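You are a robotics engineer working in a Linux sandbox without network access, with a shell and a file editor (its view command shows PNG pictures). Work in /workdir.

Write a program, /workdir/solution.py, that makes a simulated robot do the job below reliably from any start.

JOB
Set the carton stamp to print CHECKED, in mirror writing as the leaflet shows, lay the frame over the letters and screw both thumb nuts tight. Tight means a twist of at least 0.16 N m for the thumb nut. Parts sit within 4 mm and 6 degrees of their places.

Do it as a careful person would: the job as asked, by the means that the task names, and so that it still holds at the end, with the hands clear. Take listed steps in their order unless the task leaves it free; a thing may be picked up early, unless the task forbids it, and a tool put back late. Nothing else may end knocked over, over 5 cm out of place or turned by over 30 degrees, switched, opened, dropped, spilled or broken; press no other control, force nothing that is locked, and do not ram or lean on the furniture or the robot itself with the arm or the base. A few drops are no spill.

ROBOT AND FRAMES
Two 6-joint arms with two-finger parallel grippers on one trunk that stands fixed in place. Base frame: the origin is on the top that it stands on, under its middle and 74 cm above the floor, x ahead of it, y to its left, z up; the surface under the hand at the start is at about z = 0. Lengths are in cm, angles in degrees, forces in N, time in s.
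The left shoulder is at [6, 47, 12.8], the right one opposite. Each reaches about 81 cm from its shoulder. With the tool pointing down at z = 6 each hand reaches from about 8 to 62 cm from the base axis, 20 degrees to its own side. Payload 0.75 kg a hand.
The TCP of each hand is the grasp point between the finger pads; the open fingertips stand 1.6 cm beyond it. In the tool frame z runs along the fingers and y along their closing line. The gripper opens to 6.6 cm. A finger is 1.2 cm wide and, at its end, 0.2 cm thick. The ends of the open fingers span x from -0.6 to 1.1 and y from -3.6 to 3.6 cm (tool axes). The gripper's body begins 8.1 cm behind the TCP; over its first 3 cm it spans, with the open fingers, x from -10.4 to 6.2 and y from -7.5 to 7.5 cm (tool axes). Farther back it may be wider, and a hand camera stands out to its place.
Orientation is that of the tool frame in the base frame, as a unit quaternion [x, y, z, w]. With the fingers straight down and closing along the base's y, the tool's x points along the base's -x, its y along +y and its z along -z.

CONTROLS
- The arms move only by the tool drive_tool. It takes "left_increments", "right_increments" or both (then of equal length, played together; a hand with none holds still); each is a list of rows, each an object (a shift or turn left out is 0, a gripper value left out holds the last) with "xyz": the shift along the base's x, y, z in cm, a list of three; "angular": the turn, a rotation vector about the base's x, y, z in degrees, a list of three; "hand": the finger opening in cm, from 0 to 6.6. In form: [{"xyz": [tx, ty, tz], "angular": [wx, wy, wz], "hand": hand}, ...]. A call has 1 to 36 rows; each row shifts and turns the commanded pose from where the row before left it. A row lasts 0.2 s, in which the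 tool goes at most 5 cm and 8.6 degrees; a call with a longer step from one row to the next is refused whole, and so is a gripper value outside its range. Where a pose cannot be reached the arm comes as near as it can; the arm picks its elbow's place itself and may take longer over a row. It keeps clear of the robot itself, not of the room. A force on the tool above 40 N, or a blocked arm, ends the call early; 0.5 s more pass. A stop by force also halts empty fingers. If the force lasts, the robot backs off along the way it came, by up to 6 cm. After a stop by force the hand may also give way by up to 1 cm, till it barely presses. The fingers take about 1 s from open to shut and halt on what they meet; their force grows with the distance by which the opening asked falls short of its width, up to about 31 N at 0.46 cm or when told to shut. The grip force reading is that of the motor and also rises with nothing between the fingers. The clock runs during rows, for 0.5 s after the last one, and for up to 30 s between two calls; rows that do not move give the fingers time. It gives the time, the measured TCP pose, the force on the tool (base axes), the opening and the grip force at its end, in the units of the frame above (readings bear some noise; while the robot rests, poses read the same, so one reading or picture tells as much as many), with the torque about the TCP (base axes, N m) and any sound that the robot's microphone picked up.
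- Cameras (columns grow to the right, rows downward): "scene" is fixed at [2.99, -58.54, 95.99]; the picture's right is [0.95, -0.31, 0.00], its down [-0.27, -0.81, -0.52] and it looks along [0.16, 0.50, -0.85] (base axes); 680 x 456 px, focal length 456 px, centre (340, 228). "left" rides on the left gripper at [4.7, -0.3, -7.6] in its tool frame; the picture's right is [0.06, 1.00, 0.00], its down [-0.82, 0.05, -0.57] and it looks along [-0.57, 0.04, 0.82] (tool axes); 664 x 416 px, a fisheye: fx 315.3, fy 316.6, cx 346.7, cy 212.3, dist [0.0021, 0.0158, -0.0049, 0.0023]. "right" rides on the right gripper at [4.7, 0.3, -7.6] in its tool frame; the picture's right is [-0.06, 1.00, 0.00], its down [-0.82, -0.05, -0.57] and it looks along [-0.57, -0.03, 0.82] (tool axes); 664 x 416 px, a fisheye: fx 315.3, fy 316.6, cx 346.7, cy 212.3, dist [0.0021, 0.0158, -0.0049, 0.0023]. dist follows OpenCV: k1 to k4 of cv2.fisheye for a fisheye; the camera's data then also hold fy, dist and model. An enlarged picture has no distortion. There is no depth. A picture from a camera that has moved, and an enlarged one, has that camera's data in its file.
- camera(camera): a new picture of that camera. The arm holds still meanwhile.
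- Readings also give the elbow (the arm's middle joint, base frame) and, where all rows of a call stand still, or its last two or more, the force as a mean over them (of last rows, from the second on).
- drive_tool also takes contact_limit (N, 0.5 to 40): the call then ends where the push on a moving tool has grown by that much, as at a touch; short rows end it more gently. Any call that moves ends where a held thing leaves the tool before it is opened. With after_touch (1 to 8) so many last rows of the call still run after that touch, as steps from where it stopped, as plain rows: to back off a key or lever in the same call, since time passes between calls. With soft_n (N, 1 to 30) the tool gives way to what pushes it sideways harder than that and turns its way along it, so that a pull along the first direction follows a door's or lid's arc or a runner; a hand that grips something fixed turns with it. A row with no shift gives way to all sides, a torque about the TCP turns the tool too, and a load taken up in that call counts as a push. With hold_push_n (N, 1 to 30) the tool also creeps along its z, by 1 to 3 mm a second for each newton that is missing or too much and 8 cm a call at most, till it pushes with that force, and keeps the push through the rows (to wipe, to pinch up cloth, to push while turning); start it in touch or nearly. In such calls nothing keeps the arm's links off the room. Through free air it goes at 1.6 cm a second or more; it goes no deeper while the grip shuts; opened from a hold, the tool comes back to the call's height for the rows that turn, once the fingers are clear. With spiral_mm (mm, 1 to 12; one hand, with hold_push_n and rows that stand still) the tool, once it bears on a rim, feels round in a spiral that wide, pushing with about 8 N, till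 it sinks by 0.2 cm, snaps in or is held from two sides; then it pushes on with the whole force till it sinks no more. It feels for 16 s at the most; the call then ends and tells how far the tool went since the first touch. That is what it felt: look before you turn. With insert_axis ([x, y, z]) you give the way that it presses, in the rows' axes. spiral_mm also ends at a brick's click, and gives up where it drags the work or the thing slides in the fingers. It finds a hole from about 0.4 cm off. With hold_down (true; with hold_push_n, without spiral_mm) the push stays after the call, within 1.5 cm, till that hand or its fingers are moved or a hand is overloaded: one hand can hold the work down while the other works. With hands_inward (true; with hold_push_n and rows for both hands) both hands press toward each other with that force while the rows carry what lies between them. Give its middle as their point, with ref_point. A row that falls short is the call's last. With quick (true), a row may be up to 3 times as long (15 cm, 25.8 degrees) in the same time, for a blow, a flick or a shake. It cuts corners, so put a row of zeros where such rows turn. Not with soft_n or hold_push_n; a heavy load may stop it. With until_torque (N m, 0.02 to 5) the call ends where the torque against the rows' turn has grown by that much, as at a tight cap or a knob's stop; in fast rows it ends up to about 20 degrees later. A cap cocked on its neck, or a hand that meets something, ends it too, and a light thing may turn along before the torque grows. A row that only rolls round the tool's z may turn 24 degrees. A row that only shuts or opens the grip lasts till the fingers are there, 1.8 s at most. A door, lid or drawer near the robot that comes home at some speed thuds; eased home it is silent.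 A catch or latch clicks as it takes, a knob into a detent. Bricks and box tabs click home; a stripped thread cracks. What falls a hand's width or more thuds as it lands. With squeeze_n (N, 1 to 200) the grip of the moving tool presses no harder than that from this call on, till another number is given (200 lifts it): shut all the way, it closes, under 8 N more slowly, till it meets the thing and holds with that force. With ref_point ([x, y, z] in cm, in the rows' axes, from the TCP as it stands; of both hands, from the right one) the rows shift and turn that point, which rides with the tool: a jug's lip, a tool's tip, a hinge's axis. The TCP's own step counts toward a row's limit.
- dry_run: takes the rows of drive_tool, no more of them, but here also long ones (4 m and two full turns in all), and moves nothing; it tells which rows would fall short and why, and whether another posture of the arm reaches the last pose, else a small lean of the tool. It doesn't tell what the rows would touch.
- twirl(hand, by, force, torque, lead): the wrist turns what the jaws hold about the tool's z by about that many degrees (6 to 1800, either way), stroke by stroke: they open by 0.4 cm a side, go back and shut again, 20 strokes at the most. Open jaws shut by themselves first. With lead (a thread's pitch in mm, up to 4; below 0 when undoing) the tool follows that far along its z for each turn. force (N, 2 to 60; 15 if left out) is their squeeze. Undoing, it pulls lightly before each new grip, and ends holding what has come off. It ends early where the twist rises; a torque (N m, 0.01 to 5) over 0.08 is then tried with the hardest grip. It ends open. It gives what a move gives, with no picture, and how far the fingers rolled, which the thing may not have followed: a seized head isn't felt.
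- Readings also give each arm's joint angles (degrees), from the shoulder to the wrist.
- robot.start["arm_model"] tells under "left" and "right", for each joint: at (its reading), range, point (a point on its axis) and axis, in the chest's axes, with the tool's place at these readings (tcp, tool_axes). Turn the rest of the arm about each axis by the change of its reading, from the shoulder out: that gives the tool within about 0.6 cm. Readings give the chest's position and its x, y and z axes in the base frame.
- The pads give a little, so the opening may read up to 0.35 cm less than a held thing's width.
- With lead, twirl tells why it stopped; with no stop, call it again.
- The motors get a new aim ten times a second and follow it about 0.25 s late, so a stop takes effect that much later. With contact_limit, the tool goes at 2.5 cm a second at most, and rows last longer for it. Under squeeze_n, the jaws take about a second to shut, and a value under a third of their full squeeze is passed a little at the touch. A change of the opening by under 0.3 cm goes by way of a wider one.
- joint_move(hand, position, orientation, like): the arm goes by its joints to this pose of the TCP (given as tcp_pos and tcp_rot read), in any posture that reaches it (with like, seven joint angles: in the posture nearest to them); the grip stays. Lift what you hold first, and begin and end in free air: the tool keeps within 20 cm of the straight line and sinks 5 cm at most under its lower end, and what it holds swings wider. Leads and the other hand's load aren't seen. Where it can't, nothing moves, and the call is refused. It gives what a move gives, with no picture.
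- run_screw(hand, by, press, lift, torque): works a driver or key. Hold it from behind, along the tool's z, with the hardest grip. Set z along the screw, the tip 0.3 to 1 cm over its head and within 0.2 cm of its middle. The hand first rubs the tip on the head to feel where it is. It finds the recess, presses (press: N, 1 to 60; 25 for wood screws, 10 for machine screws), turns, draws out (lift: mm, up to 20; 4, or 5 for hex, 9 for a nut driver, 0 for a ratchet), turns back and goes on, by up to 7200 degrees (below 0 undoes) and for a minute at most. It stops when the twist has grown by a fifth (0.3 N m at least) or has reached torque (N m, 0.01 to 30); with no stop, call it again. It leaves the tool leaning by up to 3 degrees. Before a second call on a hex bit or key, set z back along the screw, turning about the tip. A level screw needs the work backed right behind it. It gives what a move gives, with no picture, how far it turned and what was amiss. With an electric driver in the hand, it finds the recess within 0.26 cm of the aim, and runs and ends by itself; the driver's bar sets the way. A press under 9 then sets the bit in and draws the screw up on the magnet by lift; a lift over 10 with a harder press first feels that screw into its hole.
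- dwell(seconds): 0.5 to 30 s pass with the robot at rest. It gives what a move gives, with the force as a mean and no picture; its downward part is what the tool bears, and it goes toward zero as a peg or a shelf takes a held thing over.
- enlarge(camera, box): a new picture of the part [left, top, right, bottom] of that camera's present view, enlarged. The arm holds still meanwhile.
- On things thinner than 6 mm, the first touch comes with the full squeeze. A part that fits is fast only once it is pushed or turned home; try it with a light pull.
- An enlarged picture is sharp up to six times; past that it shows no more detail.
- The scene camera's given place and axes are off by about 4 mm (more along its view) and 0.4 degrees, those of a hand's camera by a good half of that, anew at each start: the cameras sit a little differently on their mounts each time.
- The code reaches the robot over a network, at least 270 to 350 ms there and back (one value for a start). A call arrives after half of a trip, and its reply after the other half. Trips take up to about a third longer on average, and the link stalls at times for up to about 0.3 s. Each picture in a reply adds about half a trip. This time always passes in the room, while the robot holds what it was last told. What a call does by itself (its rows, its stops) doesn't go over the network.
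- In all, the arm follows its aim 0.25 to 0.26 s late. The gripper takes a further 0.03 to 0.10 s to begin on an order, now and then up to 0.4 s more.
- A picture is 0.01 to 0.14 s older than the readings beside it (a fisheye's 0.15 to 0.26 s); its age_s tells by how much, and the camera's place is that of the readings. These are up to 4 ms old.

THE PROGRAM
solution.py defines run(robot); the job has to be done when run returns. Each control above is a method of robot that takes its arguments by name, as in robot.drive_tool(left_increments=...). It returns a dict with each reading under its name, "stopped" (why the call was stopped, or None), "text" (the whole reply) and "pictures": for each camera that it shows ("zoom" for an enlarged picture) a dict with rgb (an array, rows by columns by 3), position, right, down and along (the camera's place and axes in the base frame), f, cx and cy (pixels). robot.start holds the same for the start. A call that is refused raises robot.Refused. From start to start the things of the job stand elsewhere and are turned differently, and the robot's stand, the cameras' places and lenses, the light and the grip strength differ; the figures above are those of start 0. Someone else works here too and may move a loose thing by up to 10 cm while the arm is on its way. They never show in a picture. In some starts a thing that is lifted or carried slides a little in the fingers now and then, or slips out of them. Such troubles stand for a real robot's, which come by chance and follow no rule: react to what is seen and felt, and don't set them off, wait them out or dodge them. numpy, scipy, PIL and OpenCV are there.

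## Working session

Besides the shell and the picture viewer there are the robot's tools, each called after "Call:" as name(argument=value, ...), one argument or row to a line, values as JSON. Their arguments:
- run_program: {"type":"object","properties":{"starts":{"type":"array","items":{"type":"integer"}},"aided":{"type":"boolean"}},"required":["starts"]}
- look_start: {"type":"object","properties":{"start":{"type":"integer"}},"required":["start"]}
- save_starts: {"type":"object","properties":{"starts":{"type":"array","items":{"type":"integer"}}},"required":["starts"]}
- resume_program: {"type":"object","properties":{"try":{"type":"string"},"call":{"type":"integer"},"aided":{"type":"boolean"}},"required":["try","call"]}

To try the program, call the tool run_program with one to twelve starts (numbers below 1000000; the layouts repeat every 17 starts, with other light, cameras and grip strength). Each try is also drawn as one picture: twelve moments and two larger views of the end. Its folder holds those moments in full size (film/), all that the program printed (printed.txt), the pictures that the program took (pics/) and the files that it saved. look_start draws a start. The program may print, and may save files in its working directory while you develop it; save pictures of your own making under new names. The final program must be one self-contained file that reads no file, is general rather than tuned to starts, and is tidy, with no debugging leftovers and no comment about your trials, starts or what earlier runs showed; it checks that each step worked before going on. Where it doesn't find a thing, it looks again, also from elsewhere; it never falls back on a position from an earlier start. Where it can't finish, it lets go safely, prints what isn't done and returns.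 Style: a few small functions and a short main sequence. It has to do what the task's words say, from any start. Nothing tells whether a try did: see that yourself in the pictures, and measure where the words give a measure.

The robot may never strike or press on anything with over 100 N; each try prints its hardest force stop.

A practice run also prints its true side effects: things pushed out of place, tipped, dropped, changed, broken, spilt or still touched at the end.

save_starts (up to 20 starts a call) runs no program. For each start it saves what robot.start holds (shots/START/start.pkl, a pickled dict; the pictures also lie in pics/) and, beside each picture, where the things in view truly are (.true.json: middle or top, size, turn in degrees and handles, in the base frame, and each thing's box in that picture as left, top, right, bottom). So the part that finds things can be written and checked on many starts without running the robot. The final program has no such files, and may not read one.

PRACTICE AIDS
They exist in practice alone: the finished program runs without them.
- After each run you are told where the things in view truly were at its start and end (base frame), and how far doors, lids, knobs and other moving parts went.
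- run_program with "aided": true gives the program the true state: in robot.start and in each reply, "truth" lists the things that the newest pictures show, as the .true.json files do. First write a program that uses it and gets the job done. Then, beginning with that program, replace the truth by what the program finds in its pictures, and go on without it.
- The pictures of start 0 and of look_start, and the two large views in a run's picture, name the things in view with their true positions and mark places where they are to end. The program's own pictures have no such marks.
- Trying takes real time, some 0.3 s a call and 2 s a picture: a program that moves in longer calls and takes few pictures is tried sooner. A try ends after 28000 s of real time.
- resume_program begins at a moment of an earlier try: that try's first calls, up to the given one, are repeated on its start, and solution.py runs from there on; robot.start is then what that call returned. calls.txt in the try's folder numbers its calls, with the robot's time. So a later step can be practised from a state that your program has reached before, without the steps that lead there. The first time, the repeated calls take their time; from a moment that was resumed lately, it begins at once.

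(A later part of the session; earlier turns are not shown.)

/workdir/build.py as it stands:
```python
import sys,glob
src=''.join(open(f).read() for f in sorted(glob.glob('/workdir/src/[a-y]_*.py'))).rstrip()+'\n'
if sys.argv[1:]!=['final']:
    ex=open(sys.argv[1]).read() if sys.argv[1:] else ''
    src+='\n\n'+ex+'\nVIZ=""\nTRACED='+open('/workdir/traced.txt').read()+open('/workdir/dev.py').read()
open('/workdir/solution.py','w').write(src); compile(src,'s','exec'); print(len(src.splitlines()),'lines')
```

```bash
cd /workdir; cat src/g_job.py; cat dev.py; cat drop.py; cat traced.txt
```

```text
# ------------------------------------------------------------------ handling

TORQUE, THREAD_PITCH = 0.24, 0.1


class Handler(Scene):
    """Finds loose things and gets them into a hand."""

    def find(self, shape, place):
        """The handiest thing of this shape, or else a block that may turn out to be one."""
        for stations in (*STATIONS[::-1], None):
            things = [thing for thing in self.loose if thing.shape is shape] or self.doubtful(shape)
            plans = [Planner(self, thing, place).pick(thing.pose) for thing in things]
            if any(plans):
                return things[np.argmin([plan.total - 20 * (thing.at[2] > 8) if plan else np.inf for thing, plan in zip(things, plans)])]
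            if stations:
                self.loose = [thing for thing in self.loose if thing not in things]
                self.survey(stations)
        raise Trouble(f"no {shape.name} is to be seen within reach")

    def doubtful(self, shape):
        """Blocks whose letter is unread, or was read from afar and is one too many."""
        count = collections.Counter(thing.shape.name for thing in self.loose + self.placed)
        return [thing for thing in self.loose if shape in TYPE and thing.shape.name in BLOCKS
                and (thing.shape is UNREAD or not thing.sure and count[thing.shape.name] > max(1, WORD.count(thing.shape.name)))]

    def measure_held(self, arm, view):
        """See how the thing lies in the fingers; it may have slid or turned there."""
        shape, expected = arm.held.shape, view.tool @ arm.grip
        doubt = spread(0.08, 0.08, 0.2, 2, 2, 2) if shape is NUT else spread(0.3, 0.3, 0.3, 5, 5, 5)
        found = fit(view, shape, expected, expected, doubt, 0.5)
        if found.share < (0.6 if shape.name in BLOCKS else 0.8):
            poses = [view.tool @ pose((0, 0, 1.25 + slide), (0, turn, 0)) @ pose((0, 0, -1.25)) @ arm.grip for slide, turn in grid((0, 0.5), range(-40, 41, 4))]
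            fits = [fit(view, shape, T, T, doubt, 0.5) for _, T in search([view], shape, poses, 0.8, 0.1)[:3]]
            found = max(found, *fits, key=lambda f: f.share - 0.08 * (f is not found))
        if found.share < 0.35:
            raise Trouble(f"the {shape.name} does not lie in the fingers as it should")
        arm.grip = inv(view.tool) @ found.pose

    def approach(self, thing, place):
        """Bring a hand to where it can see the thing well and go straight in; gives the plan for that."""
        plan = Planner(self, thing, place).pick(thing.pose)
        for attempt in range(4):
            if not plan:
                break
            arm = self.use(plan.arm)
            arm.open(plan.grip.opening)
            arm.travel(backed(thing.pose @ plan.grip.hand, LOOK_BACK), settle=0.8)
            self.inspect(arm, thing)
            planner = Planner(self, thing, place)
            cost = planner.cost(plan, thing.pose)
            better = planner.pick(thing.pose, cost - 1.5)
            if cost < np.inf and (attempt or not better):
                return plan
            plan = better
        raise Trouble(f"the {thing.shape.name} is out of reach")

    def pick(self, thing, plan):
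        arm, hand = plan.arm, plan.grip.hand
        arm.move(backed(thing.pose @ hand, 2.8), 0.15)
        self.inspect(arm, thing)
        arm.move(thing.pose @ hand, 0.1)
        arm.close()
        if arm.opening < 1.0:
            raise Trouble(f"the fingers have missed the {thing.shape.name}")
        if thing.shape is FRAME and self.frame_rest is None:
            self.frame_rest = thing.pose
        self.loose.remove(thing)
        arm.held, arm.grip = thing, inv(arm.tool) @ thing.pose
        arm.grip[1, 3] = 0
        arm.glide(raised(arm.reading, 4), step=1.5)
        self.measure_held(arm, arm.look(apply(arm.tool @ arm.grip, 1.4 * thing.shape.corners)))

    def set_down(self, arm, place):
        thing, opening = arm.held, min(arm.opening + 1.6, 6.6)
        while True:
            rest = Planner(self, thing, place).rest(arm, opening)
            if not rest:
                raise Trouble(f"there is no room to set the {thing.shape.name} down")
            arm.travel(raised(rest[0], 10) @ inv(arm.grip), settle=0)
            view = arm.look()
            view.hide(apply(view.tool @ arm.grip, 1.3 * thing.shape.corners))
            if thing.shape is FRAME or bare([view], rest[1][:3, 3] * [1, 1, 0], 1):
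                break
            self.taken.append((rest[1], (0, 0, 0), 2))
        arm.move(raised(rest[0], 1.2) @ inv(arm.grip), 0.3)
        arm.press(2, 14)
        thing.pose, thing.sure = rest[1].copy(), False
        thing.pose[:2, 3] = (arm.tool @ arm.grip)[:2, 3]
        self.loose.append(thing)
        arm.open(opening)
        arm.glide(backed(arm.reading, 5), step=2)

    def fetch(self, shape, place):
        """Get such a thing into a hand that can put it into its place."""
        for _ in range(6):
            thing = self.find(shape, place)
            plan = self.approach(thing, place)
            if thing.shape in (shape, UNREAD):
                self.pick(thing, plan)
                if plan.direct and thing.shape is shape:
                    return plan.arm
                self.set_down(plan.arm, place)
        raise Trouble(f"no good grip on the {shape.name}")

    def recover(self, place):
        """Free the hand after a mishap, and look for what may have fallen or been moved."""
        arm, at = self.busy, self.busy.tool[:3, 3]
        if arm.held:
            return self.set_down(arm, place)
        arm.open(max(arm.opening, 4.2))
        arm.glide(arm.leaned(backed(arm.reading, 4)), step=2)
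        self.look_around(at * [1, 1, 0])


class Job(Handler):
    """Puts the things together on the stamp. Places are poses relative to the stamp."""

    def anchor(self, view):
        for reach in (1.0, 2.0):
            if self.sight_stamp(view, reach):
                return
            self.alignment.loosen(view.arm)
        raise Trouble("the stamp is not seen where it should be")

    def observe(self, arm):
        """Measure the held thing and the stamp in one picture; gives the thing's pose on the stamp."""
        shape = arm.held.shape
        view = arm.look(apply(arm.tool, grid((-13 if shape is FRAME else -6, 4), (-3.3, 3.3), [2.5])))
        view.screen = self.landmark, self.stamp
        self.measure_held(arm, view)
        view.screen = None
        for part in shape.parts:
            view.hide(apply(view.tool @ arm.grip, part))
        self.anchor(view)
        return inv(self.stamp) @ arm.tool @ arm.grip

    def hand_at(self, arm, place):
        tool = self.stamp @ place @ inv(arm.grip)
        if arm.strain(tool) == np.inf or norm(tipping(tool[:3, 2], -UP)) > (30 if arm.held.shape is FRAME else 18):
            raise Trouble(f"the {arm.held.shape.name} has turned too far in the fingers")
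        return tool

    def line_up(self, arm, place):
        for _ in range(4):
            arm.move(self.hand_at(arm, place), 0.09)
            miss = gap(self.observe(arm), place)
            if norm(miss[:2]) < 0.12 and norm(miss[3:5]) < 1.5 and abs(miss[5]) < (0.45 if arm.held.shape is FRAME else 1.5):
                break

    def bring(self, shape, place, rim, aside=0.0, seated=0.2):
        """Fetch a thing and lower it past the rim, at that height over its place, till it is no higher than seated."""
        arm = self.fetch(shape, place)
        places = equivalents(shape, place)
        place = places[easiest(arm, inv(arm.grip), [self.stamp @ T for T in places])[1]]
        clear = pose((0.7 * (aside > 0), 0, 0)) @ place
        arm.travel(self.hand_at(arm, raised(clear, 3.8)))
        self.observe(arm)
        arm.move(self.hand_at(arm, raised(clear, rim + 1.0)), 0.3)
        for attempt in range(5):
            self.line_up(arm, pose((aside, 0, rim + 0.3)) @ place)
            for options in [{}] + [{"spiral_mm": 3}] * (attempt > 1 or shape is NUT):
                arm.press(4, 12, **options)
                if self.observe(arm)[2, 3] < place[2, 3] + seated:
                    return arm, place
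        raise Trouble(f"the {shape.name} does not go into its place")

    def let_go(self, arm, opening, rise):
        thing = arm.held
        thing.pose = inv(self.stamp) @ arm.tool @ arm.grip
        arm.open(opening)
        arm.glide(raised(arm.reading, rise), step=2)
        return thing

    def check(self, arm, thing, place, limits):
        """Measure a thing on the stamp. If it is further from its place than the limits, it counts as loose again."""
        shape, expected = thing.shape, self.stamp @ place
        view = arm.look(apply(expected, grid((-12, 12) if shape is FRAME else (-4.5, 4.5), (-3.5, 3.5), [0])))
        own = HandView(arm, view.lens)
        self.placed = [other for other in self.placed if other is not thing]
        for part in shape.parts:
            view.hide(apply(self.stamp @ thing.pose, part))
        self.anchor(view)
        own.refresh().screen = self.landmark, self.stamp
        doubt = spread(0.1, 0.1, 0.5, 2, 2, 2) if shape is NUT else spread(0.4, 0.3, 0.3, 3, 3, 3)
        found = max((fit(own, shape, self.stamp @ T, self.stamp @ place, doubt, 0.5) for T in (place, thing.pose)), key=lambda f: f.share)
        thing.pose = inv(self.stamp) @ found.pose
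        if found.share < 0.5 or (abs(gap(place, thing.pose)) > limits).any():
            self.loose += [Thing(shape, found.pose)] * int(found.share >= 0.5)
            raise Trouble(f"the {shape.name} does not sit in its place")
        self.placed.append(thing)

    def set_letter(self, shape, place):
        room = CHANNEL_END - place[0, 3] - shape.half[0]
        arm, place = self.bring(shape, place, CHANNEL_DEPTH, aside=min(0.6, room / 2))
        for _ in range(3 * int(room > 1)):
            arm.press(3, 14, -self.stamp[:3, 0])
            if self.observe(arm)[0, 3] < place[0, 3] + 0.15:
                break
        self.check(arm, self.let_go(arm, 5.0, 5), place, (0.6, 0.25, 0.27, 7.5, 7.5, 5))

    def lay_frame(self, shape, place):
        arm, place = self.bring(shape, place, 1.8, seated=0.8)
        self.check(arm, self.let_go(arm, 6.6, 8), place, (0.35, 0.25, 0.3, 4, 1.5, 2))

    def screw_nut(self, shape, place):
        nut = next((thing for thing in self.placed if thing.shape is NUT and norm(thing.at - place[:3, 3]) < 3), None)
        if not nut:
            nut = self.let_go(self.bring(shape, place, 1.1, seated=0.83)[0], 3.8, 2)
        hands, seated = [pose(turn=(0, 0, yaw)) @ POINT_DOWN @ pose((0, 0, -1.45)) for yaw in range(0, 360, 5)], False
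        arm = self.use(min(self.arms, key=lambda arm: arm.posture(self.stamp @ place @ hands[0])[0].clip(54) - 0.5 * (arm is self.busy)))
        for _ in range(16):
            hand = min(hands, key=lambda hand: abs(arm.posture(arm.as_read(self.stamp @ place @ hand))[2] - (60 if seated else 145)))
            arm.open(3.8)
            arm.travel(self.stamp @ pose(nut.at + UP * 0.5) @ hand, settle=0.3, level=True)
            self.check(arm, nut, place, (0.3, 0.3, 0.9, 8, 8, 180))
            arm.move(self.stamp @ pose(nut.at) @ hand, 0.1)
            if not seated:
                arm.close(12)
                seated = bool(arm.roll(288, 8, THREAD_PITCH, until_torque=0.08))
            elif nut.at[2] > place[2, 3] + 0.25 or not self.tighten(arm):
                seated = False
            else:
                arm.open(3.8)
                return arm.glide(raised(arm.reading, 4))
        raise Trouble("the nut does not get tight")

    def tighten(self, arm):
        """Turn on in small steps with the full grip; tells whether the twist has reached TORQUE."""
        arm.close()
        slack = arm.twist
        for _ in range(25):
            arm.roll(4, 2)
            if min(arm.twist, arm.twist - slack) > TORQUE:
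                return True
        return False

    def persist(self, step, shape, place):
        """Try a step again and again, freeing the hand after each mishap."""
        for attempt in range(8):
            try:
                if attempt:
                    self.recover(place)
                step(shape, place)
                return True
            except (Trouble, self.robot.Refused) as trouble:
                print(f"At the {shape.name}: {trouble}.")
        return False

    def retire(self):
        """Set down what is still held and take the hand out of the way."""
        for action in (lambda: self.busy.held and self.set_down(self.busy, pose()), lambda: self.busy.open(4.0), lambda: self.use(None)):
            with contextlib.suppress(Trouble, self.robot.Refused):
                action()


def run(robot):
    job = Job(robot)
    steps = [(job.set_letter, block, place) for block, place in zip(TYPE, LETTER_PLACES)]
    steps += [(job.lay_frame, FRAME, FRAME_PLACE)] + [(job.screw_nut, NUT, place) for place in NUT_PLACES]
    with contextlib.suppress(Trouble, robot.Refused):
        if any(job.survey(stations) for stations in STATIONS):
            while steps and job.persist(*steps[0]):
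                steps.pop(0)
    job.retire()
    print("Not done: " + ", ".join(shape.name for _, shape, _ in steps) if steps else "Done.")


# ==================================================================== development logging
import pickle, time, traceback, os
exec(VIZ)
class Tap:
    def __init__(s, robot):
        s._r=robot; s.start=robot.start; s.Refused=robot.Refused; s.log=[]; s.t=0; s.npic=0
    def __getattr__(s, name):
        def call(**kw):
            r=getattr(s._r,name)(**kw); s.t=r.get('time_s',s.t)
            q=dict(r)
            if r.get('pictures'):
                q['pictures']={k:dict(p,rgb=cv2.imencode('.png',p['rgb'],[cv2.IMWRITE_PNG_COMPRESSION,1])[1]) for k,p in r['pictures'].items()}; s.npic+=1
            s.log.append((name,kw,q)); s.last=r
            if r.get('stopped'): say('STOPPED',name,r['stopped'])
            odd=[l for l in r.get('text','').split('\n') if 'sound' in l or 'heard' in l or 'crack' in l]
            if odd: say('SOUND',odd)
            if len(s.log)%40==0: open('trace.txt','w').write('\n'.join(LINES)+'\n')
            return r
        return call
TAP=None; LINES=[]
def say(*a):
    LINES.append('%4d %6.1f '%(len(TAP.log),TAP.t)+' '.join(('%.2f'%x if isinstance(x,(float,np.floating)) else str(x)) for x in a))
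np.set_printoptions(precision=2,suppress=True,linewidth=200)
def brief(T): return '(%.2f %.2f %.2f y%.1f t%.1f)'%(*T[:3,3],heading(T[:3,0]),np.degrees(np.arccos(np.clip(T[2,2],-1,1))))
def show(x):
    if isinstance(x,Thing): return x.shape.name+brief(x.pose)
    if isinstance(x,Arm): return x.side
    if isinstance(x,Pick): return 'Pick(%.2f %s hand%s %s)'%(x.total,x.arm.side,brief(x.grip.hand),x.direct)
    if isinstance(x,Shape): return x.name
    if isinstance(x,Fit): return '%s%s sh%.2f bl%.2f seen%.2f'%(x.shape.name,brief(x.pose),x.share,x.blue,x.seen)
    if isinstance(x,np.ndarray): return brief(x) if x.shape==(4,4) else str(x) if x.size<9 else '[..]'
    if isinstance(x,(list,tuple)): return '['+' '.join(show(y) for y in x[:7])+']'
    if isinstance(x,(View,Scene,Alignment)) or type(x).__name__ in ('Job','dict_values'): return ''
    return '%.2f'%x if isinstance(x,(float,np.floating)) else str(x)
def trace(owner,name,enter=False,extra=None):
    f=owner[name] if isinstance(owner,dict) else getattr(owner,name)
    def g(*a,**k):
        args=' '.join(show(x) for x in a); n=len(TAP.log)
        if enter: say('>',name,args)
        try: r=f(*a,**k)
        except Trouble as e:
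            say('!',name,e); raise
        say('<' if enter else ' ',name,'' if enter else args,'=',show(r),extra(a,r,len(TAP.log)-n) if extra else ''); return r
    if isinstance(owner,dict): owner[name]=g
    else: setattr(owner,name,g)
FITS=[]
_fit=fit
def fit(view,shape,start,expected,doubt,reach):
    r=_fit(view,shape,start,expected,doubt,reach)
    if not hasattr(view,'n'): view.n=len(TAP.log)
    FITS.append((view.n,shape.name,view.camera,r.pose,r.share,r.blue,r.seen,start,expected,doubt,reach,getattr(getattr(view,'arm',None),'tone',None),np.packbits(np.isnan(view.maps[0])) if not FITS or FITS[-1][0]!=view.n or FITS[-1][1]!=shape.name else None,(len(shape.prisms)-1,shape.prisms[0][0]==BLUE) if shape.name=='stamp' else None))
    view.lastfit=r
    return r
_hv=HandView.__init__
def _hv2(s,*a): s.n=len(TAP.log); _hv(s,*a)
HandView.__init__=_hv2
trace(Arm,'move',extra=lambda a,r,n:'n%d miss %s F %s'%(n,gap(a[0].tool,a[1]),TAP.last.get(a[0].side+'_contact_force')))
trace(Alignment,'measure',extra=lambda a,r,n:'#%d sh%.2f e %s'%(a[1].n,a[1].lastfit.share,a[0].error(a[1].arm,a[1].reading)))
trace(globals(),'recognise',extra=lambda a,r,n:'#%d'%a[0].n)
trace(globals(),'read_letter',extra=lambda a,r,n:'#%d'%a[0].n)
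trace(Arm,'press',extra=lambda a,r,n:'tool %s F %s | %s'%(brief(a[0].tool),TAP.last.get(a[0].side+'_contact_force'),' '.join(l for l in TAP.last['text'].split('\n') if not l.startswith(('left','right','time_s','chest')))))
trace(Arm,'roll',extra=lambda a,r,n:'tool %s j6 %.0f w %.2f twist %.2f F %s'%(brief(a[0].tool),TAP.last[a[0].side+'_joint angles'][6],a[0].opening,a[0].twist,TAP.last[a[0].side+'_contact_force']))
#extra=lambda a,r,n:'tool %s w %.2f %s'%(brief(a[0].tool),a[0].opening,' '.join(l for l in TAP.last['text'].split('\n') if not l.startswith(('left','right','time_s','chest','stopped')))))
trace(Job,'check',extra=lambda a,r,n:'#%d sh%.2f miss %s'%(len(TAP.log),FITS[-1][4],gap(a[3],a[2].pose)))
trace(Arm,'close',extra=lambda a,r,n:'w %.2f'%a[0].opening)
trace(Scene,'inspect',extra=lambda a,r,n:'#%d'%len(TAP.log)); trace(Scene,'survey',extra=lambda a,r,n:' '.join(show(t) for t in a[0].loose)+' stamp'+brief(a[0].stamp)+' leaflet'+brief(a[0].leaflet))
trace(Job,'measure_held',extra=lambda a,r,n:'#%d sh%.2f grip %s'%(a[2].n,a[2].lastfit.share,gap(POINT_DOWN if a[1].grip[0,0]<0 else pose(turn=(180,0,0)),a[1].grip)))
trace(Job,'observe',extra=lambda a,r,n:str(gap(np.eye(4),r)))
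if 'Job' in globals():
    for n in TRACED:
        if hasattr(Job,n): trace(Job,n,True)
        elif n in globals(): trace(globals(),n,True)
_run=globals().get('experiment') or run
def run(robot):
    global TAP
    TAP=Tap(robot); t=time.time(); c=time.process_time()
    try: _run(TAP)
    except Exception: say(traceback.format_exc()); print(traceback.format_exc()[-1500:])
    finally:
        open('trace.txt','w').write('\n'.join(LINES)+'\n')
        pickle.dump((robot.start,TAP.log,FITS),open('log.pkl','wb'))
        print('calls %d pics %d sim %.0f real %.0f cpu %.0f troubles %d'%(len(TAP.log),TAP.npic,TAP.t,time.time()-t,time.process_time()-c,sum('! set_letter' in l or '! lay_frame' in l or '! screw_nut' in l for l in LINES)))
def experiment(robot):
    seed=int(abs(robot.start['right_contact_force'][0])*1000+robot.start['pictures']['right']['rgb'].sum()%9973)
    rng=np.random.default_rng(seed); job=Job(robot); state=dict(at=None,left=0,name=None)
    letters=int(os.getcwd().split('start')[-1].split('/')[0])%2==0 if 'start' in os.getcwd() else seed%2==0
    say('letters',letters,os.getcwd())
    pick=Handler.pick; drive=Arm.drive; look=Scene.look_around
    def pick2(s,thing,plan):
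        pick(s,thing,plan)
        state['at']=rng.uniform(0.5,11) if state['left']>0 and rng.random()<(0.55 if letters else 0.9) else None
    def drive2(arm,motions,**o):
        if arm.held and state['at'] is not None and not isinstance(motions[0],dict):
            if state['at']<0.2*len(motions)+0.6:
                k=min(int(state['at']/0.2),len(motions)-1); state['at']=None; state['left']-=1; state['name']=arm.held.shape.name
                rows=[m if isinstance(m,dict) else {"xyz":m[:3].tolist(),"angular":m[3:].tolist()} for m in motions[:k+3]]
                rows[k]=dict(rows[k],hand=min(arm.opening+0.8,6.6)); held=arm.held; arm.held=None
                drive(arm,rows); drive(arm,[{},{}]); arm.close(); say('INJECT',held.shape.name,brief(arm.tool))
                if arm.opening>1: arm.held=held; return
                raise Trouble('injected slip')
            state['at']-=0.2*len(motions)+0.9
        return drive(arm,motions,**o)
    def look2(s,at):
        n=len(TAP.log); before=list(s.loose); look(s,at); T={}
        for e in TAP.log[n:]:
            tr=e[2].get('truth') or []
            for t in (tr['things'] if isinstance(tr,dict) else tr):
                nm=t['name']; nm=nm[7].upper() if nm.startswith('letter') else 'nut' if 'nut' in nm else 'frame' if nm=='type frame' else None
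                if nm==state['name']: T[nm+str(t.get('centre'))]='%s%s y%s t%s'%(nm,t.get('centre'),t.get('yaw'),t.get('tilt'))
        say('DROPPED',*T.values(),'| FOUND',*[show(t) for t in s.loose if t not in before])
    Handler.pick=pick2; Job.pick=pick2; Arm.drive=drive2; Scene.look_around=look2; Job.look_around=look2
    steps=[(job.set_letter,b,p) for b,p in zip(TYPE,LETTER_PLACES)]*letters+[(job.lay_frame,FRAME,FRAME_PLACE)]+[(job.screw_nut,NUT,p) for p in NUT_PLACES]
    def nut(shape,place):
        arm=job.bring(shape,place,1.1,seated=0.83)[0]; job.check(arm,job.let_go(arm,3.8,3),place,(0.3,0.3,0.9,8,8,180))
    job.survey(STATIONS[0])
    for step,shape,place in steps:
        state['left']=2 if letters else 3
        if shape is NUT: step=nut
        ok=job.persist(step,shape,place); print(shape.name,ok,end='; ')
        if not ok and shape is not NUT: break
    job.retire()
_print=print
def print(*a,**k):
    if not str(a[0]).startswith('At the'): _print(*a,**k)
["find","approach","set_down","set_letter","lay_frame","screw_nut","recover"]
```

```bash
cd /workdir; python3 build.py; pgrep -fa mem.txt | head -2; df -h /workdir | tail -1; du -sh runs
```

```text
1315 lines
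/dev/vda        252G  5.4G   76G   7% /
3.9G	runs
```

Call:
run_program(
  starts=[20,22,24,25,27,28,30,32],
)

```text
start 20: the program ran to its end; ended at 1413 s after 705 calls; force stops 0; side effects: none; picture: runs/016_start20/film.png
truly, at the start (base frame, cm): letter d block middle [26.3, 26.1, 1.7], turned -53.0 degrees; letter e block middle [29.2, -7.0, 1.3], turned -131.0 degrees; letter k block middle [8.4, -1.4, 1.3], turned 6.0 degrees; letter c block middle [4.1, 7.9, 1.3], turned -162.0 degrees; letter e block middle [32.8, 11.0, 1.3], turned 65.0 degrees; letter h block middle [32.3, 2.3, 1.3], turned -162.0 degrees; letter c block middle [18.1, 39.4, 1.3], turned 39.0 degrees; type frame middle [24.0, -42.9, 1.6], turned -126.0 degrees; thumb nut middle [9.1, -32.5, 0.6], turned -34.0 degrees; type tray middle [23.0, 19.5, 0.5], turned -90.0 degrees; letter a block middle [26.3, 11.7, 1.7], turned -92.0 degrees; frame rest middle [24.0, -42.9, 0.7], turned -126.0 degrees; stamp leaflet middle [50.0, -1.9, 13.3], turned -102.0 degrees; carton stamp middle [20.0, -10.0, 5.8], turned -90.0 degrees
truly, at the end (base frame, cm): letter d block middle [20.0, -4.5, 9.8], turned -90.0 degrees; letter e block middle [20.0, -11.6, 9.8], turned -90.0 degrees; letter k block middle [20.0, -8.1, 9.8], turned -90.0 degrees; letter c block middle [20.0, -9.9, 9.8], turned -90.0 degrees; letter e block middle [20.0, -6.3, 9.8], turned -90.0 degrees; letter h block middle [20.0, -13.5, 9.8], turned -90.0 degrees; letter c block middle [20.0, -15.6, 9.8], turned -90.0 degrees; type frame middle [19.9, -10.1, 9.3], turned -90.0 degrees; thumb nut middle [12.7, -33.9, 0.6], turned -173.0 degrees; thumb nut middle [20.0, -20.0, 10.1], turned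 -24.0 degrees; frame rest middle [24.0, -42.9, 0.7], turned -126.0 degrees; type tray middle [23.0, 19.5, 0.5], turned -90.0 degrees; carton stamp middle [20.0, -10.0, 5.8], turned -90.0 degrees; letter a block middle [26.2, 11.7, 1.7], turned -92.0 degrees
At the C: the C is not where it was seen.
At the nut: the nut has slipped out of the fingers.
At the nut: the fingers have missed the nut.
At the nut: the fingers have missed the nut.
At the nut: the fingers have missed the nut.
At the nut: the fingers have missed the nut.
At the nut: the fingers have missed the nut.
At the nut: the fingers have missed the nut.
At the nut: the fingers have missed the nut.
At the nut: the fingers have missed the nut.
Not done: nut
calls 705 pics 155 sim 1413 real 1883 cpu 345 troubles 10

start 22: the program ran to its end; ended at 1430 s after 745 calls; force stops 0; side effects: none; picture: runs/016_start22/film.png
truly, at the start (base frame, cm): letter d block middle [8.8, -6.5, 1.3], turned -143.0 degrees; letter e block middle [51.8, 24.4, 1.3], turned -136.0 degrees; letter k block middle [7.7, 6.3, 1.3], turned 17.0 degrees; letter c block middle [18.9, -10.7, 1.6], turned -100.0 degrees; letter e block middle [41.0, 5.0, 1.3], turned -165.0 degrees; letter h block middle [26.8, 17.5, 1.7], turned 137.0 degrees; letter c block middle [37.5, 35.2, 1.3], turned 95.0 degrees; type frame middle [32.8, -40.1, 1.6], turned -116.0 degrees; thumb nut middle [30.2, -25.6, 0.6], turned -92.0 degrees; thumb nut middle [12.7, -20.4, 0.6], turned -35.0 degrees; carton stamp middle [25.0, -10.0, 5.8], turned -90.0 degrees; letter a block middle [30.3, 10.1, 1.7], turned -91.0 degrees; type tray middle [26.8, 17.8, 0.5], turned -89.0 degrees; stamp leaflet middle [51.9, -22.6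, 13.3], turned -91.0 degrees; frame rest middle [32.8, -40.1, 0.7], turned -116.0 degrees
truly, at the end (base frame, cm): letter d block middle [25.0, -4.5, 9.8], turned -90.0 degrees; letter e block middle [25.0, -6.3, 9.8], turned -90.0 degrees; letter k block middle [25.0, -8.1, 9.8], turned -90.0 degrees; letter c block middle [25.0, -15.4, 9.8], turned -90.0 degrees; letter e block middle [25.0, -11.6, 9.8], turned -90.0 degrees; letter h block middle [25.0, -13.5, 9.8], turned 90.0 degrees; letter c block middle [25.0, -9.9, 9.8], turned -90.0 degrees; type frame middle [25.0, -9.9, 9.3], turned -91.0 degrees; thumb nut middle [25.0, 0.0, 10.1], turned -164.0 degrees; thumb nut middle [25.0, -19.9, 10.1], turned -141.0 degrees; frame rest middle [32.8, -40.1, 0.7], turned -116.0 degrees; type tray middle [26.8, 17.8, 0.5], turned -89.0 degrees; carton stamp middle [25.0, -10.0, 5.8], turned -90.0 degrees; stamp leaflet middle [51.9, -22.6, 13.3], turned -91.0 degrees; letter a block middle [30.3, 10.1, 1.7], turned -91.0 degrees
At the E: the E has turned too far in the fingers.
Done.
calls 745 pics 148 sim 1430 real 1783 cpu 182 troubles 1

start 24: the program ran to its end; ended at 2583 s after 1201 calls; force stops 0; side effects: none; picture: runs/016_start24/film.png
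truly, at the start (base frame, cm): letter d block middle [8.6, -2.3, 1.3], turned -134.0 degrees; letter e block middle [34.4, -11.9, 1.3], turned 66.0 degrees; letter k block middle [29.1, 32.7, 1.3], turned -107.0 degrees; letter c block middle [7.8, 7.0, 1.3], turned -32.0 degrees; letter e block middle [14.5, 6.6, 1.3], turned -65.0 degrees; letter h block middle [33.4, -2.6, 1.3], turned 147.0 degrees; letter c block middle [42.5, 5.8, 1.3], turned 136.0 degrees; type frame middle [27.6, -42.9, 1.6], turned -88.0 degrees; thumb nut middle [15.0, -11.2, 0.6], turned -118.0 degrees; thumb nut middle [18.2, -41.1, 0.6], turned -63.0 degrees; carton stamp middle [25.0, -15.0, 5.8], turned -90.0 degrees; type tray middle [28.0, 14.5, 0.5], turned -90.0 degrees; letter a block middle [31.3, 6.7, 1.7], turned -92.0 degrees; stamp leaflet middle [56.3, -21.1, 13.3], turned -92.0 degrees; frame rest middle [27.6, -42.9, 0.7], turned -88.0 degrees
truly, at the end (base frame, cm): letter d block middle [25.0, -9.8, 9.8], turned -90.0 degrees; letter e block middle [24.9, -11.6, 9.8], turned -90.0 degrees; letter k block middle [24.9, -13.4, 9.8], turned -90.0 degrees; letter c block middle [25.0, -15.2, 9.8], turned -90.0 degrees; letter e block middle [24.9, -16.9, 9.8], turned -90.0 degrees; letter h block middle [24.9, -18.8, 9.8], turned 90.0 degrees; letter c block middle [24.9, -20.7, 9.8], turned -90.0 degrees; type frame middle [25.0, -15.1, 9.3], turned -90.0 degrees; thumb nut middle [24.9, -25.0, 10.1], turned 138.0 degrees; thumb nut middle [25.0, -5.1, 10.1], turned -152.0 degrees; frame rest middle [27.7, -42.9, 0.7], turned -88.0 degrees; carton stamp middle [25.0, -15.1, 5.8], turned -90.0 degrees; type tray middle [28.0, 14.5, 0.5], turned -90.0 degrees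; stamp leaflet middle [56.3, -21.1, 13.3], turned -92.0 degrees; letter a block middle [31.3, 6.7, 1.7], turned -92.0 degrees
At the D: the D is not where it was seen.
At the E: the E is not where it was seen.
At the E: the E is not where it was seen.
At the E: the E is not where it was seen.
At the C: the C is not where it was seen.
At the C: the C is not where it was seen.
At the C: the C is not where it was seen.
At the E: the E is not where it was seen.
At the H: the H is not where it was seen.
At the H: the H is not where it was seen.
At the C: the C is not where it was seen.
At the C: the C is not where it was seen.
At the C: the C is not where it was seen.
At the frame: the frame does not sit in its place.
At the nut: the nut is not where it was seen.
At the nut: the nut is out of reach.
At the nut: the nut is not where it was seen.
Done.
calls 1201 pics 275 sim 2583 real 3379 cpu 547 troubles 17

start 25: the program ran to its end; ended at 1364 s after 661 calls; force stops 0; side effects: none; picture: runs/016_start25/film.png
truly, at the start (base frame, cm): letter d block middle [40.1, 6.8, 1.3], turned -37.0 degrees; letter e block middle [15.0, 33.9, 1.3], turned 166.0 degrees; letter k block middle [8.6, 11.8, 1.3], turned 100.0 degrees; letter c block middle [45.8, 26.6, 1.3], turned -123.0 degrees; letter e block middle [18.3, -3.7, 0.8], turned 16.0 degrees; letter h block middle [38.0, -1.2, 1.3], turned -111.0 degrees; letter c block middle [8.4, 26.2, 1.3], turned 53.0 degrees; type frame middle [26.8, -37.6, 1.6], turned -55.0 degrees; thumb nut middle [16.3, -11.8, 0.6], turned -173.0 degrees; thumb nut middle [32.8, -10.2, 0.6], turned -14.0 degrees; carton stamp middle [25.0, -10.0, 5.8], turned -90.0 degrees; letter a block middle [31.3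, 11.7, 1.7], turned -92.0 degrees; type tray middle [28.0, 19.5, 0.5], turned -90.0 degrees; stamp leaflet middle [57.9, -11.0, 13.3], turned -100.0 degrees; frame rest middle [26.8, -37.6, 0.7], turned -55.0 degrees
truly, at the end (base frame, cm): letter d block middle [25.0, -4.5, 9.8], turned -90.0 degrees; letter e block middle [25.0, -6.3, 9.8], turned -90.0 degrees; letter k block middle [25.0, -8.1, 9.8], turned -90.0 degrees; letter c block middle [25.0, -9.9, 9.8], turned -90.0 degrees; letter e block middle [25.0, -11.6, 9.8], turned -90.0 degrees; letter h block middle [25.0, -13.5, 9.8], turned -90.0 degrees; letter c block middle [25.0, -15.5, 9.8], turned -90.0 degrees; type frame middle [24.9, -9.9, 9.3], turned -90.0 degrees; thumb nut middle [25.0, -19.9, 10.1], turned 103.0 degrees; thumb nut middle [25.0, -0.1, 10.1], turned -172.0 degrees; frame rest middle [26.8, -37.6, 0.7], turned -55.0 degrees; type tray middle [28.0, 19.5, 0.5], turned -90.0 degrees; carton stamp middle [25.0, -10.0, 5.8], turned -90.0 degrees; letter a block middle [31.3, 11.7, 1.7], turned -92.0 degrees
Done.
calls 661 pics 131 sim 1364 real 1745 cpu 191 troubles 0

start 27: the program ran to its end; ended at 2126 s after 1083 calls; force stops 0; side effects: type nut1 on the floor; picture: runs/016_start27/film.png
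truly, at the start (base frame, cm): letter d block middle [15.1, 21.1, 1.3], turned 79.0 degrees; letter e block middle [38.5, -10.6, 1.3], turned -116.0 degrees; letter k block middle [30.9, 36.6, 1.3], turned 144.0 degrees; letter c block middle [47.4, 21.3, 1.3], turned 5.0 degrees; letter e block middle [20.8, 16.5, 1.3], turned -19.0 degrees; letter h block middle [40.0, 3.5, 1.3], turned 29.0 degrees; letter c block middle [17.9, -5.3, 1.3], turned 48.0 degrees; type frame middle [26.6, -39.8, 1.6], turned -94.0 degrees; thumb nut middle [15.0, -11.7, 0.6], turned 25.0 degrees; thumb nut middle [22.2, -20.6, 0.6], turned 88.0 degrees; carton stamp middle [30.0, -10.0, 5.8], turned -90.0 degrees; letter a block middle [36.3, 11.7, 1.7], turned -92.0 degrees; type tray middle [33.0, 19.5, 0.5], turned -90.0 degrees; stamp leaflet middle [61.2, -14.8, 13.3], turned -75.0 degrees
truly, at the end (base frame, cm): letter d block middle [29.9, -4.5, 9.8], turned -90.0 degrees; letter e block middle [30.0, -11.6, 9.8], turned -90.0 degrees; letter k block middle [30.0, -8.1, 9.8], turned -90.0 degrees; letter c block middle [29.9, -15.6, 9.8], turned -90.0 degrees; letter e block middle [30.0, -6.3, 9.8], turned -90.0 degrees; letter h block middle [29.9, -13.6, 9.8], turned 90.0 degrees; letter c block middle [30.0, -9.9, 9.8], turned -90.0 degrees; type frame middle [30.0, -10.0, 9.3], turned 90.0 degrees; thumb nut middle [30.0, -20.0, 10.1], turned -85.0 degrees; frame rest middle [26.6, -39.8, 0.7], turned -94.0 degrees; type tray middle [33.0, 19.5, 0.5], turned -90.0 degrees; carton stamp middle [30.0, -10.0, 5.8], turned -90.0 degrees; letter a block middle [36.3, 11.7, 1.7], turned -92.0 degrees
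At the E: the E has turned too far in the fingers.
At the nut: the nut does not sit in its place.
At the nut: no nut is to be seen within reach.
At the nut: no nut is to be seen within reach.
At the nut: no nut is to be seen within reach.
At the nut: no nut is to be seen within reach.
At the nut: no nut is to be seen within reach.
At the nut: no nut is to be seen within reach.
At the nut: no nut is to be seen within reach.
Not done: nut
calls 1083 pics 319 sim 2125 real 2726 cpu 418 troubles 9

start 28: the program ran to its end; ended at 1056 s after 628 calls; force stops 0; side effects: none; picture: runs/016_start28/film.png
truly, at the start (base frame, cm): letter d block middle [45.4, 27.6, 1.3], turned -98.0 degrees; letter e block middle [37.6, 2.5, 1.3], turned -79.0 degrees; letter k block middle [41.8, 46.8, 1.3], turned 117.0 degrees; letter c block middle [45.1, 19.4, 1.3], turned -41.0 degrees; letter e block middle [31.8, 45.4, 1.3], turned 108.0 degrees; letter h block middle [41.6, 13.0, 1.3], turned 18.0 degrees; letter c block middle [14.9, 9.0, 1.3], turned 70.0 degrees; type frame middle [37.4, -31.8, 1.6], turned -60.0 degrees; thumb nut middle [17.4, -38.1, 0.6], turned 98.0 degrees; thumb nut middle [45.2, -16.2, 0.6], turned 176.0 degrees; type tray middle [33.0, 29.5, 0.5], turned -90.0 degrees; letter a block middle [36.3, 21.7, 1.7], turned -92.0 degrees; frame rest middle [37.4, -31.8, 0.7], turned -60.0 degrees
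truly, at the end (base frame, cm): letter d block middle [30.0, 5.4, 9.8], turned -92.0 degrees; letter e block middle [30.1, -3.4, 9.8], turned -89.0 degrees; letter k block middle [30.1, 1.3, 9.8], turned -90.0 degrees; letter c block middle [30.3, -7.7, 10.0], turned 81.0 degrees; letter e block middle [30.1, 3.1, 9.8], turned -90.0 degrees; letter h block middle [30.1, -5.3, 9.8], turned 91.0 degrees; letter c block middle [37.7, -31.6, 1.8], turned -60.0 degrees; type frame middle [39.7, -31.8, 4.0], turned -60.0 degrees; thumb nut middle [17.4, -38.1, 0.6], turned 98.0 degrees; thumb nut middle [45.2, -16.2, 0.6], turned 176.0 degrees; type tray middle [33.0, 29.5, 0.5], turned -90.0 degrees; frame rest middle [37.5, -31.7, 0.7], turned -60.0 degrees; letter a block middle [36.3, 21.7, 1.7], turned -92.0 degrees
At the E: the E is not where it was seen.
At the frame: the frame has turned too far in the fingers.
At the frame: the frame does not sit in its place.
At the frame: the stamp is not seen where it should be.
At the frame: the stamp is not seen where it should be.
At the frame: the stamp is not seen where it should be.
At the frame: something is in the hand's way.
At the frame: the frame does not lie in the fingers as it should.
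At the frame: the frame is not where it was seen.
Not done: frame, nut, nut
calls 628 pics 155 sim 1056 real 1630 cpu 163 troubles 8

start 30: the program ran to its end; ended at 656 s after 362 calls; force stops 0; side effects: none; picture: runs/016_start30/film.png
truly, at the start (base frame, cm): letter d block middle [35.5, 18.2, 1.3], turned -54.0 degrees; letter e block middle [26.7, 35.4, 1.3], turned 68.0 degrees; letter k block middle [5.0, 20.1, 1.3], turned 131.0 degrees; letter c block middle [0.8, 28.5, 1.3], turned -48.0 degrees; letter e block middle [30.2, 3.0, 1.3], turned -13.0 degrees; letter h block middle [7.2, 5.9, 1.3], turned -69.0 degrees; letter c block middle [0.8, 13.1, 1.3], turned -106.0 degrees; type frame middle [30.8, -30.5, 1.6], turned -83.0 degrees; thumb nut middle [20.3, -37.9, 0.6], turned 49.0 degrees; thumb nut middle [28.9, -6.5, 0.6], turned -75.0 degrees; carton stamp middle [20.0, -10.0, 5.8], turned -90.0 degrees; letter a block middle [26.3, 11.7, 1.7], turned -92.0 degrees; stamp leaflet middle [53.6, -8.1, 13.3], turned -82.0 degrees; type tray middle [23.0, 19.5, 0.5], turned -90.0 degrees; frame rest middle [30.8, -30.5, 0.7], turned -83.0 degrees
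truly, at the end (base frame, cm): letter d block middle [20.0, -4.4, 9.8], turned -90.0 degrees; letter e block middle [20.0, -6.2, 9.8], turned -90.0 degrees; letter k block middle [20.0, -8.0, 9.8], turned -90.0 degrees; letter c block middle [0.8, 28.5, 1.3], turned -48.0 degrees; letter e block middle [30.2, 3.0, 1.3], turned -13.0 degrees; letter h block middle [7.2, 5.9, 1.3], turned -69.0 degrees; letter c block middle [0.8, 13.1, 1.3], turned -106.0 degrees; type frame middle [30.8, -30.5, 1.6], turned -83.0 degrees; thumb nut middle [20.3, -37.9, 0.6], turned 49.0 degrees; thumb nut middle [28.9, -6.5, 0.6], turned -75.0 degrees; frame rest middle [30.8, -30.5, 0.7], turned -83.0 degrees; type tray middle [23.0, 19.5, 0.5], turned -90.0 degrees; carton stamp middle [20.0, -10.0, 5.8], turned -90.0 degrees; letter a block middle [26.3, 11.7, 1.7], turned -92.0 degrees
At the C: the right hand does not get to its goal.
At the C: the right hand does not get to its goal.
At the C: the right hand does not get to its goal.
At the C: the fingers have missed the C.
At the C: the right hand does not get to its goal.
At the C: the right hand does not get to its goal.
At the C: the fingers have missed the C.
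At the C: the fingers have missed the C.
Not done: C, E, H, C, frame, nut, nut
calls 362 pics 71 sim 656 real 900 cpu 118 troubles 8

start 32: the program ran to its end; ended at 4164 s after 1766 calls; force stops 0; side effects: none; picture: runs/016_start32/film.png
truly, at the start (base frame, cm): letter d block middle [43.4, 17.0, 1.3], turned -136.0 degrees; letter e block middle [23.3, 20.4, 1.7], turned 4.0 degrees; letter k block middle [34.0, -0.6, 1.3], turned 7.0 degrees; letter c block middle [24.4, 13.2, 1.7], turned 53.0 degrees; letter e block middle [19.5, 33.3, 1.3], turned 85.0 degrees; letter h block middle [9.7, -12.9, 1.3], turned -117.0 degrees; letter c block middle [16.2, 4.5, 1.3], turned -42.0 degrees; type frame middle [31.7, -46.2, 1.6], turned -72.0 degrees; thumb nut middle [11.7, -21.0, 0.6], turned -39.0 degrees; thumb nut middle [35.8, -17.2, 0.6], turned -150.0 degrees; carton stamp middle [25.0, -15.0, 5.8], turned -90.0 degrees; type tray middle [28.0, 14.5, 0.5], turned -90.0 degrees; letter a block middle [31.3, 6.7, 1.7], turned -92.0 degrees; stamp leaflet middle [57.1, -11.2, 13.3], turned -83.0 degrees; frame rest middle [31.7, -46.2, 0.7], turned -72.0 degrees
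truly, at the end (base frame, cm): letter d block middle [25.0, -9.4, 9.8], turned -90.0 degrees; letter e block middle [25.0, -16.5, 9.8], turned -90.0 degrees; letter k block middle [25.0, -13.0, 9.8], turned -90.0 degrees; letter c block middle [25.0, -20.3, 9.8], turned -90.0 degrees; letter e block middle [25.0, -11.2, 9.8], turned -90.0 degrees; letter h block middle [25.0, -18.4, 9.8], turned 90.0 degrees; letter c block middle [25.0, -14.8, 9.8], turned -90.0 degrees; type frame middle [24.9, -15.0, 9.3], turned 90.0 degrees; thumb nut middle [25.0, -24.9, 10.1], turned -138.0 degrees; thumb nut middle [25.0, -5.0, 10.1], turned -7.0 degrees; frame rest middle [31.7, -46.2, 0.7], turned -72.0 degrees; carton stamp middle [25.0, -15.0, 5.8], turned -90.0 degrees; type tray middle [28.0, 14.5, 0.5], turned -90.0 degrees; letter a block middle [31.3, 6.7, 1.7], turned -92.0 degrees
At the E: the E is not where it was seen.
At the nut: the nut does not sit in its place.
At the nut: something is in the hand's way.
At the nut: the nut does not get tight.
At the nut: the nut does not get tight.
At the nut: the nut does not get tight.
At the nut: the nut does not get tight.
At the nut: the nut does not get tight.
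At the nut: the nut does not get tight.
Not done: nut
calls 1766 pics 261 sim 4164 real 4756 cpu 289 troubles 9
```

```bash
cd /workdir; cat tr.sh; grep -n '! \(set_letter\|lay_frame\|screw_nut\)' runs/016_start20/trace.txt | cut -c1-120; awk '$1>=615 && $1<=665' runs/016_start20/trace.txt | grep -v 'measure \|recognise\|read_letter' | cut -c1-230
```

```text
#!/bin/bash
# tr.sh rundir from to [grep -v pattern]
awk -v a=${2:-0} -v b=${3:-99999} '$1>=a && $1<=b' $1/trace.txt | sed 's/\[0.01 0.01 0.01 0.01 0.01 0.01\]//; s/  */ /g; s/\[3 3 3 0.30 0.30 30\]//; s/measure \([a-zA-Z?]*\) ([^)]*) ([^)]*)/measure \1/' | grep -v -E "${4:-NOTHING}" | cut -c1-${5:-240}
165: 163  282.6 ! set_letter the C is not where it was seen
438: 419  729.4 ! screw_nut the nut has slipped out of the fingers
543: 553 1064.0 ! screw_nut the fingers have missed the nut
562: 574 1115.1 ! screw_nut the fingers have missed the nut
580: 595 1166.7 ! screw_nut the fingers have missed the nut
598: 616 1214.2 ! screw_nut the fingers have missed the nut
616: 638 1261.2 ! screw_nut the fingers have missed the nut
634: 660 1309.2 ! screw_nut the fingers have missed the nut
652: 681 1355.0 ! screw_nut the fingers have missed the nut
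670: 702 1408.2 ! screw_nut the fingers have missed the nut
 615 1212.8   move right (13.42 -33.78 2.20 y-165.3 t165.0) 0.10 = None n6 miss [-0.38 -0.18 -1.66  0.21  0.12 -0.39] F [0.4, -0.2, 0.8]
 616 1214.2   close right = None w 0.00
 616 1214.2 ! screw_nut the fingers have missed the nut
 616 1214.2 > recover  (-9.95 0.00 1.00 y0.0 t0.0)
 624 1225.4 < recover  = None 
 624 1225.4 > screw_nut  nut (-9.95 0.00 1.00 y0.0 t0.0)
 624 1225.4 > find  nut (-9.95 0.00 1.00 y0.0 t0.0)
 624 1225.4 < find  = nut(13.00 -33.89 0.97 y-5.3 t0.0) 
 624 1225.4 > approach  nut(13.00 -33.89 0.97 y-5.3 t0.0) (-9.95 0.00 1.00 y0.0 t0.0)
 627 1245.0   move right (15.17 -33.32 8.96 y-165.3 t165.0) 0.80 = None n1 miss [ 0.06  0.03 -0.21 -0.31  0.45  0.35] F [-0.6, 0.8, 1.2]
 628 1245.0   inspect  right nut(13.00 -33.89 0.97 y-5.3 t0.0) = None #628
 628 1245.0 < approach  = Pick(2.14 right hand(0.41 0.15 1.23 y-160.0 t165.0) True) 
 630 1253.0   move right (14.06 -33.56 4.87 y-164.5 t165.0) 0.15 = None n2 miss [-0.02 -0.02  0.14 -0.05 -0.21 -0.04] F [0.8, 0.9, 0.4]
 631 1253.0   inspect  right nut(12.94 -33.87 0.93 y-4.5 t0.0) = None #631
 637 1259.8   move right (13.41 -33.80 2.18 y-164.2 t165.0) 0.10 = None n6 miss [-0.37 -0.12 -1.65 -0.16  0.15 -0.16] F [0.3, -0.7, 1.1]
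 638 1261.2   close right = None w 0.00
 638 1261.2 ! screw_nut the fingers have missed the nut
 638 1261.2 > recover  (-9.95 0.00 1.00 y0.0 t0.0)
 646 1272.3 < recover  = None 
 646 1272.3 > screw_nut  nut (-9.95 0.00 1.00 y0.0 t0.0)
 646 1272.3 > find  nut (-9.95 0.00 1.00 y0.0 t0.0)
 646 1272.3 < find  = nut(13.00 -33.92 0.95 y-4.2 t0.0) 
 646 1272.3 > approach  nut(13.00 -33.92 0.95 y-4.2 t0.0) (-9.95 0.00 1.00 y0.0 t0.0)
 649 1294.0   move right (15.16 -33.30 8.94 y-164.2 t165.0) 0.80 = None n1 miss [ 0.   -0.05 -0.29 -0.27  0.52  0.17] F [0.1, 0.6, 1.3]
 650 1294.0   inspect  right nut(13.00 -33.92 0.95 y-4.2 t0.0) = None #650
 650 1294.0 < approach  = Pick(1.96 right hand(0.41 0.15 1.23 y-160.0 t165.0) True) 
 652 1300.5   move right (14.09 -33.52 4.90 y-163.7 t165.0) 0.15 = None n2 miss [ 0.09  0.03  0.1  -0.07  0.05 -0.25] F [-0.4, 0.3, 0.7]
 653 1300.5   inspect  right nut(12.98 -33.84 0.97 y-3.8 t0.0) = None #653
 659 1307.6   move right (13.41 -33.80 2.18 y-164.4 t165.0) 0.10 = None n6 miss [-0.31 -0.16 -1.53  0.07  0.04 -0.82] F [0.4, -0.3, 1.2]
 660 1309.2   close right = None w 0.00
 660 1309.2 ! screw_nut the fingers have missed the nut
 660 1309.2 > recover  (-9.95 0.00 1.00 y0.0 t0.0)
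```

```bash
cd /workdir; grep -n '! \(set_letter\|lay_frame\|screw_nut\)' runs/016_start30/trace.txt | cut -c1-120; awk '$1>=215 && $1<=290' runs/016_start30/trace.txt | grep -v 'measure \|recognise\|read_letter' | cut -c1-230
```

```text
169: 167  282.3 ! set_letter the right hand does not get to its goal
189: 194  336.1 ! set_letter the right hand does not get to its goal
208: 221  388.1 ! set_letter the right hand does not get to its goal
228: 249  441.0 ! set_letter the fingers have missed the C
247: 276  493.2 ! set_letter the right hand does not get to its goal
266: 303  544.8 ! set_letter the right hand does not get to its goal
285: 331  597.2 ! set_letter the fingers have missed the C
305: 359  648.5 ! set_letter the fingers have missed the C
 215  380.5   inspect  right C(1.06 13.11 1.33 y-106.3 t0.0) = None #215
 221  388.1 ! move the right hand does not get to its goal
 221  388.1 ! set_letter the right hand does not get to its goal
 221  388.1 > recover  (-0.20 0.00 0.75 y0.0 t0.0)
 230  406.2 < recover  = None 
 230  406.2 > set_letter  C (-0.20 0.00 0.75 y0.0 t0.0)
 230  406.2 > find  C (-0.20 0.00 0.75 y0.0 t0.0)
 230  406.2 < find  = C(1.06 13.17 1.33 y-106.3 t0.0) 
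 230  406.2 > approach  C(1.06 13.17 1.33 y-106.3 t0.0) (-0.20 0.00 0.75 y0.0 t0.0)
 234  423.5   move right (0.73 12.05 9.50 y-106.3 t170.0) 0.80 = None n1 miss [-0.01 -0.05 -0.07 -0.24  0.29 -0.31] F [0.9, -5.4, -0.2]
 235  423.5   inspect  right C(1.06 13.17 1.33 y-106.3 t0.0) = None #235
 235  423.5 < approach  = Pick(2.09 right hand(-0.06 0.00 1.28 y-0.0 t170.0) True) 
 241  431.5   move right (0.94 12.74 5.40 y-106.3 t170.0) 0.15 = None n6 miss [-0.04  0.15 -1.93 -0.51  0.03 -0.4 ] F [-0.1, 0.0, 0.7]
 242  431.5   inspect  right C(1.06 13.15 1.36 y-106.3 t0.0) = None #242
 248  439.1   move right (1.08 13.21 2.60 y-106.3 t170.0) 0.10 = None n6 miss [ 0.05  0.67 -4.56 -0.25  0.05 -0.18] F [0.3, -0.8, 0.4]
 249  441.0   close right = None w 0.00
 249  441.0 ! set_letter the fingers have missed the C
 249  441.0 > recover  (-0.20 0.00 0.75 y0.0 t0.0)
 258  459.5 < recover  = None 
 258  459.5 > set_letter  C (-0.20 0.00 0.75 y0.0 t0.0)
 258  459.5 > find  C (-0.20 0.00 0.75 y0.0 t0.0)
 258  459.5 < find  = C(1.06 13.16 1.32 y-106.3 t0.0) 
 258  459.5 > approach  C(1.06 13.16 1.32 y-106.3 t0.0) (-0.20 0.00 0.75 y0.0 t0.0)
 262  477.5   move right (0.73 12.05 9.49 y-106.3 t170.0) 0.80 = None n1 miss [ 0.02  0.04 -0.45 -0.57  0.07 -0.22] F [0.4, -1.8, 0.5]
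 263  477.5   inspect  right C(1.06 13.16 1.32 y-106.3 t0.0) = None #263
 263  477.5 < approach  = Pick(2.09 right hand(-0.06 0.00 1.28 y-0.0 t170.0) True) 
 269  485.6   move right (0.94 12.69 5.29 y-106.4 t170.0) 0.15 = None n6 miss [ 0.07  0.23 -2.26 -0.38 -0.01 -0.41] F [-0.4, -0.3, 0.6]
 270  485.6   inspect  right C(1.06 13.09 1.26 y-106.4 t0.0) = None #270
 276  493.2 ! move the right hand does not get to its goal
 276  493.2 ! set_letter the right hand does not get to its goal
 276  493.2 > recover  (-0.20 0.00 0.75 y0.0 t0.0)
 285  511.2 < recover  = None 
 285  511.2 > set_letter  C (-0.20 0.00 0.75 y0.0 t0.0)
 285  511.2 > find  C (-0.20 0.00 0.75 y0.0 t0.0)
 285  511.2 < find  = C(1.07 13.17 1.31 y-106.3 t0.0) 
 285  511.2 > approach  C(1.07 13.17 1.31 y-106.3 t0.0) (-0.20 0.00 0.75 y0.0 t0.0)
 289  529.1   move right (0.75 12.06 9.48 y-106.3 t170.0) 0.80 = None n1 miss [-0.03 -0.04 -0.45 -0.7   0.25 -0.32] F [-0.8, -0.6, 0.6]
 290  529.1   inspect  right C(1.07 13.17 1.31 y-106.3 t0.0) = None #290
 290  529.1 < approach  = Pick(2.10 right hand(-0.06 0.00 1.28 y-0.0 t170.0) True) 
```

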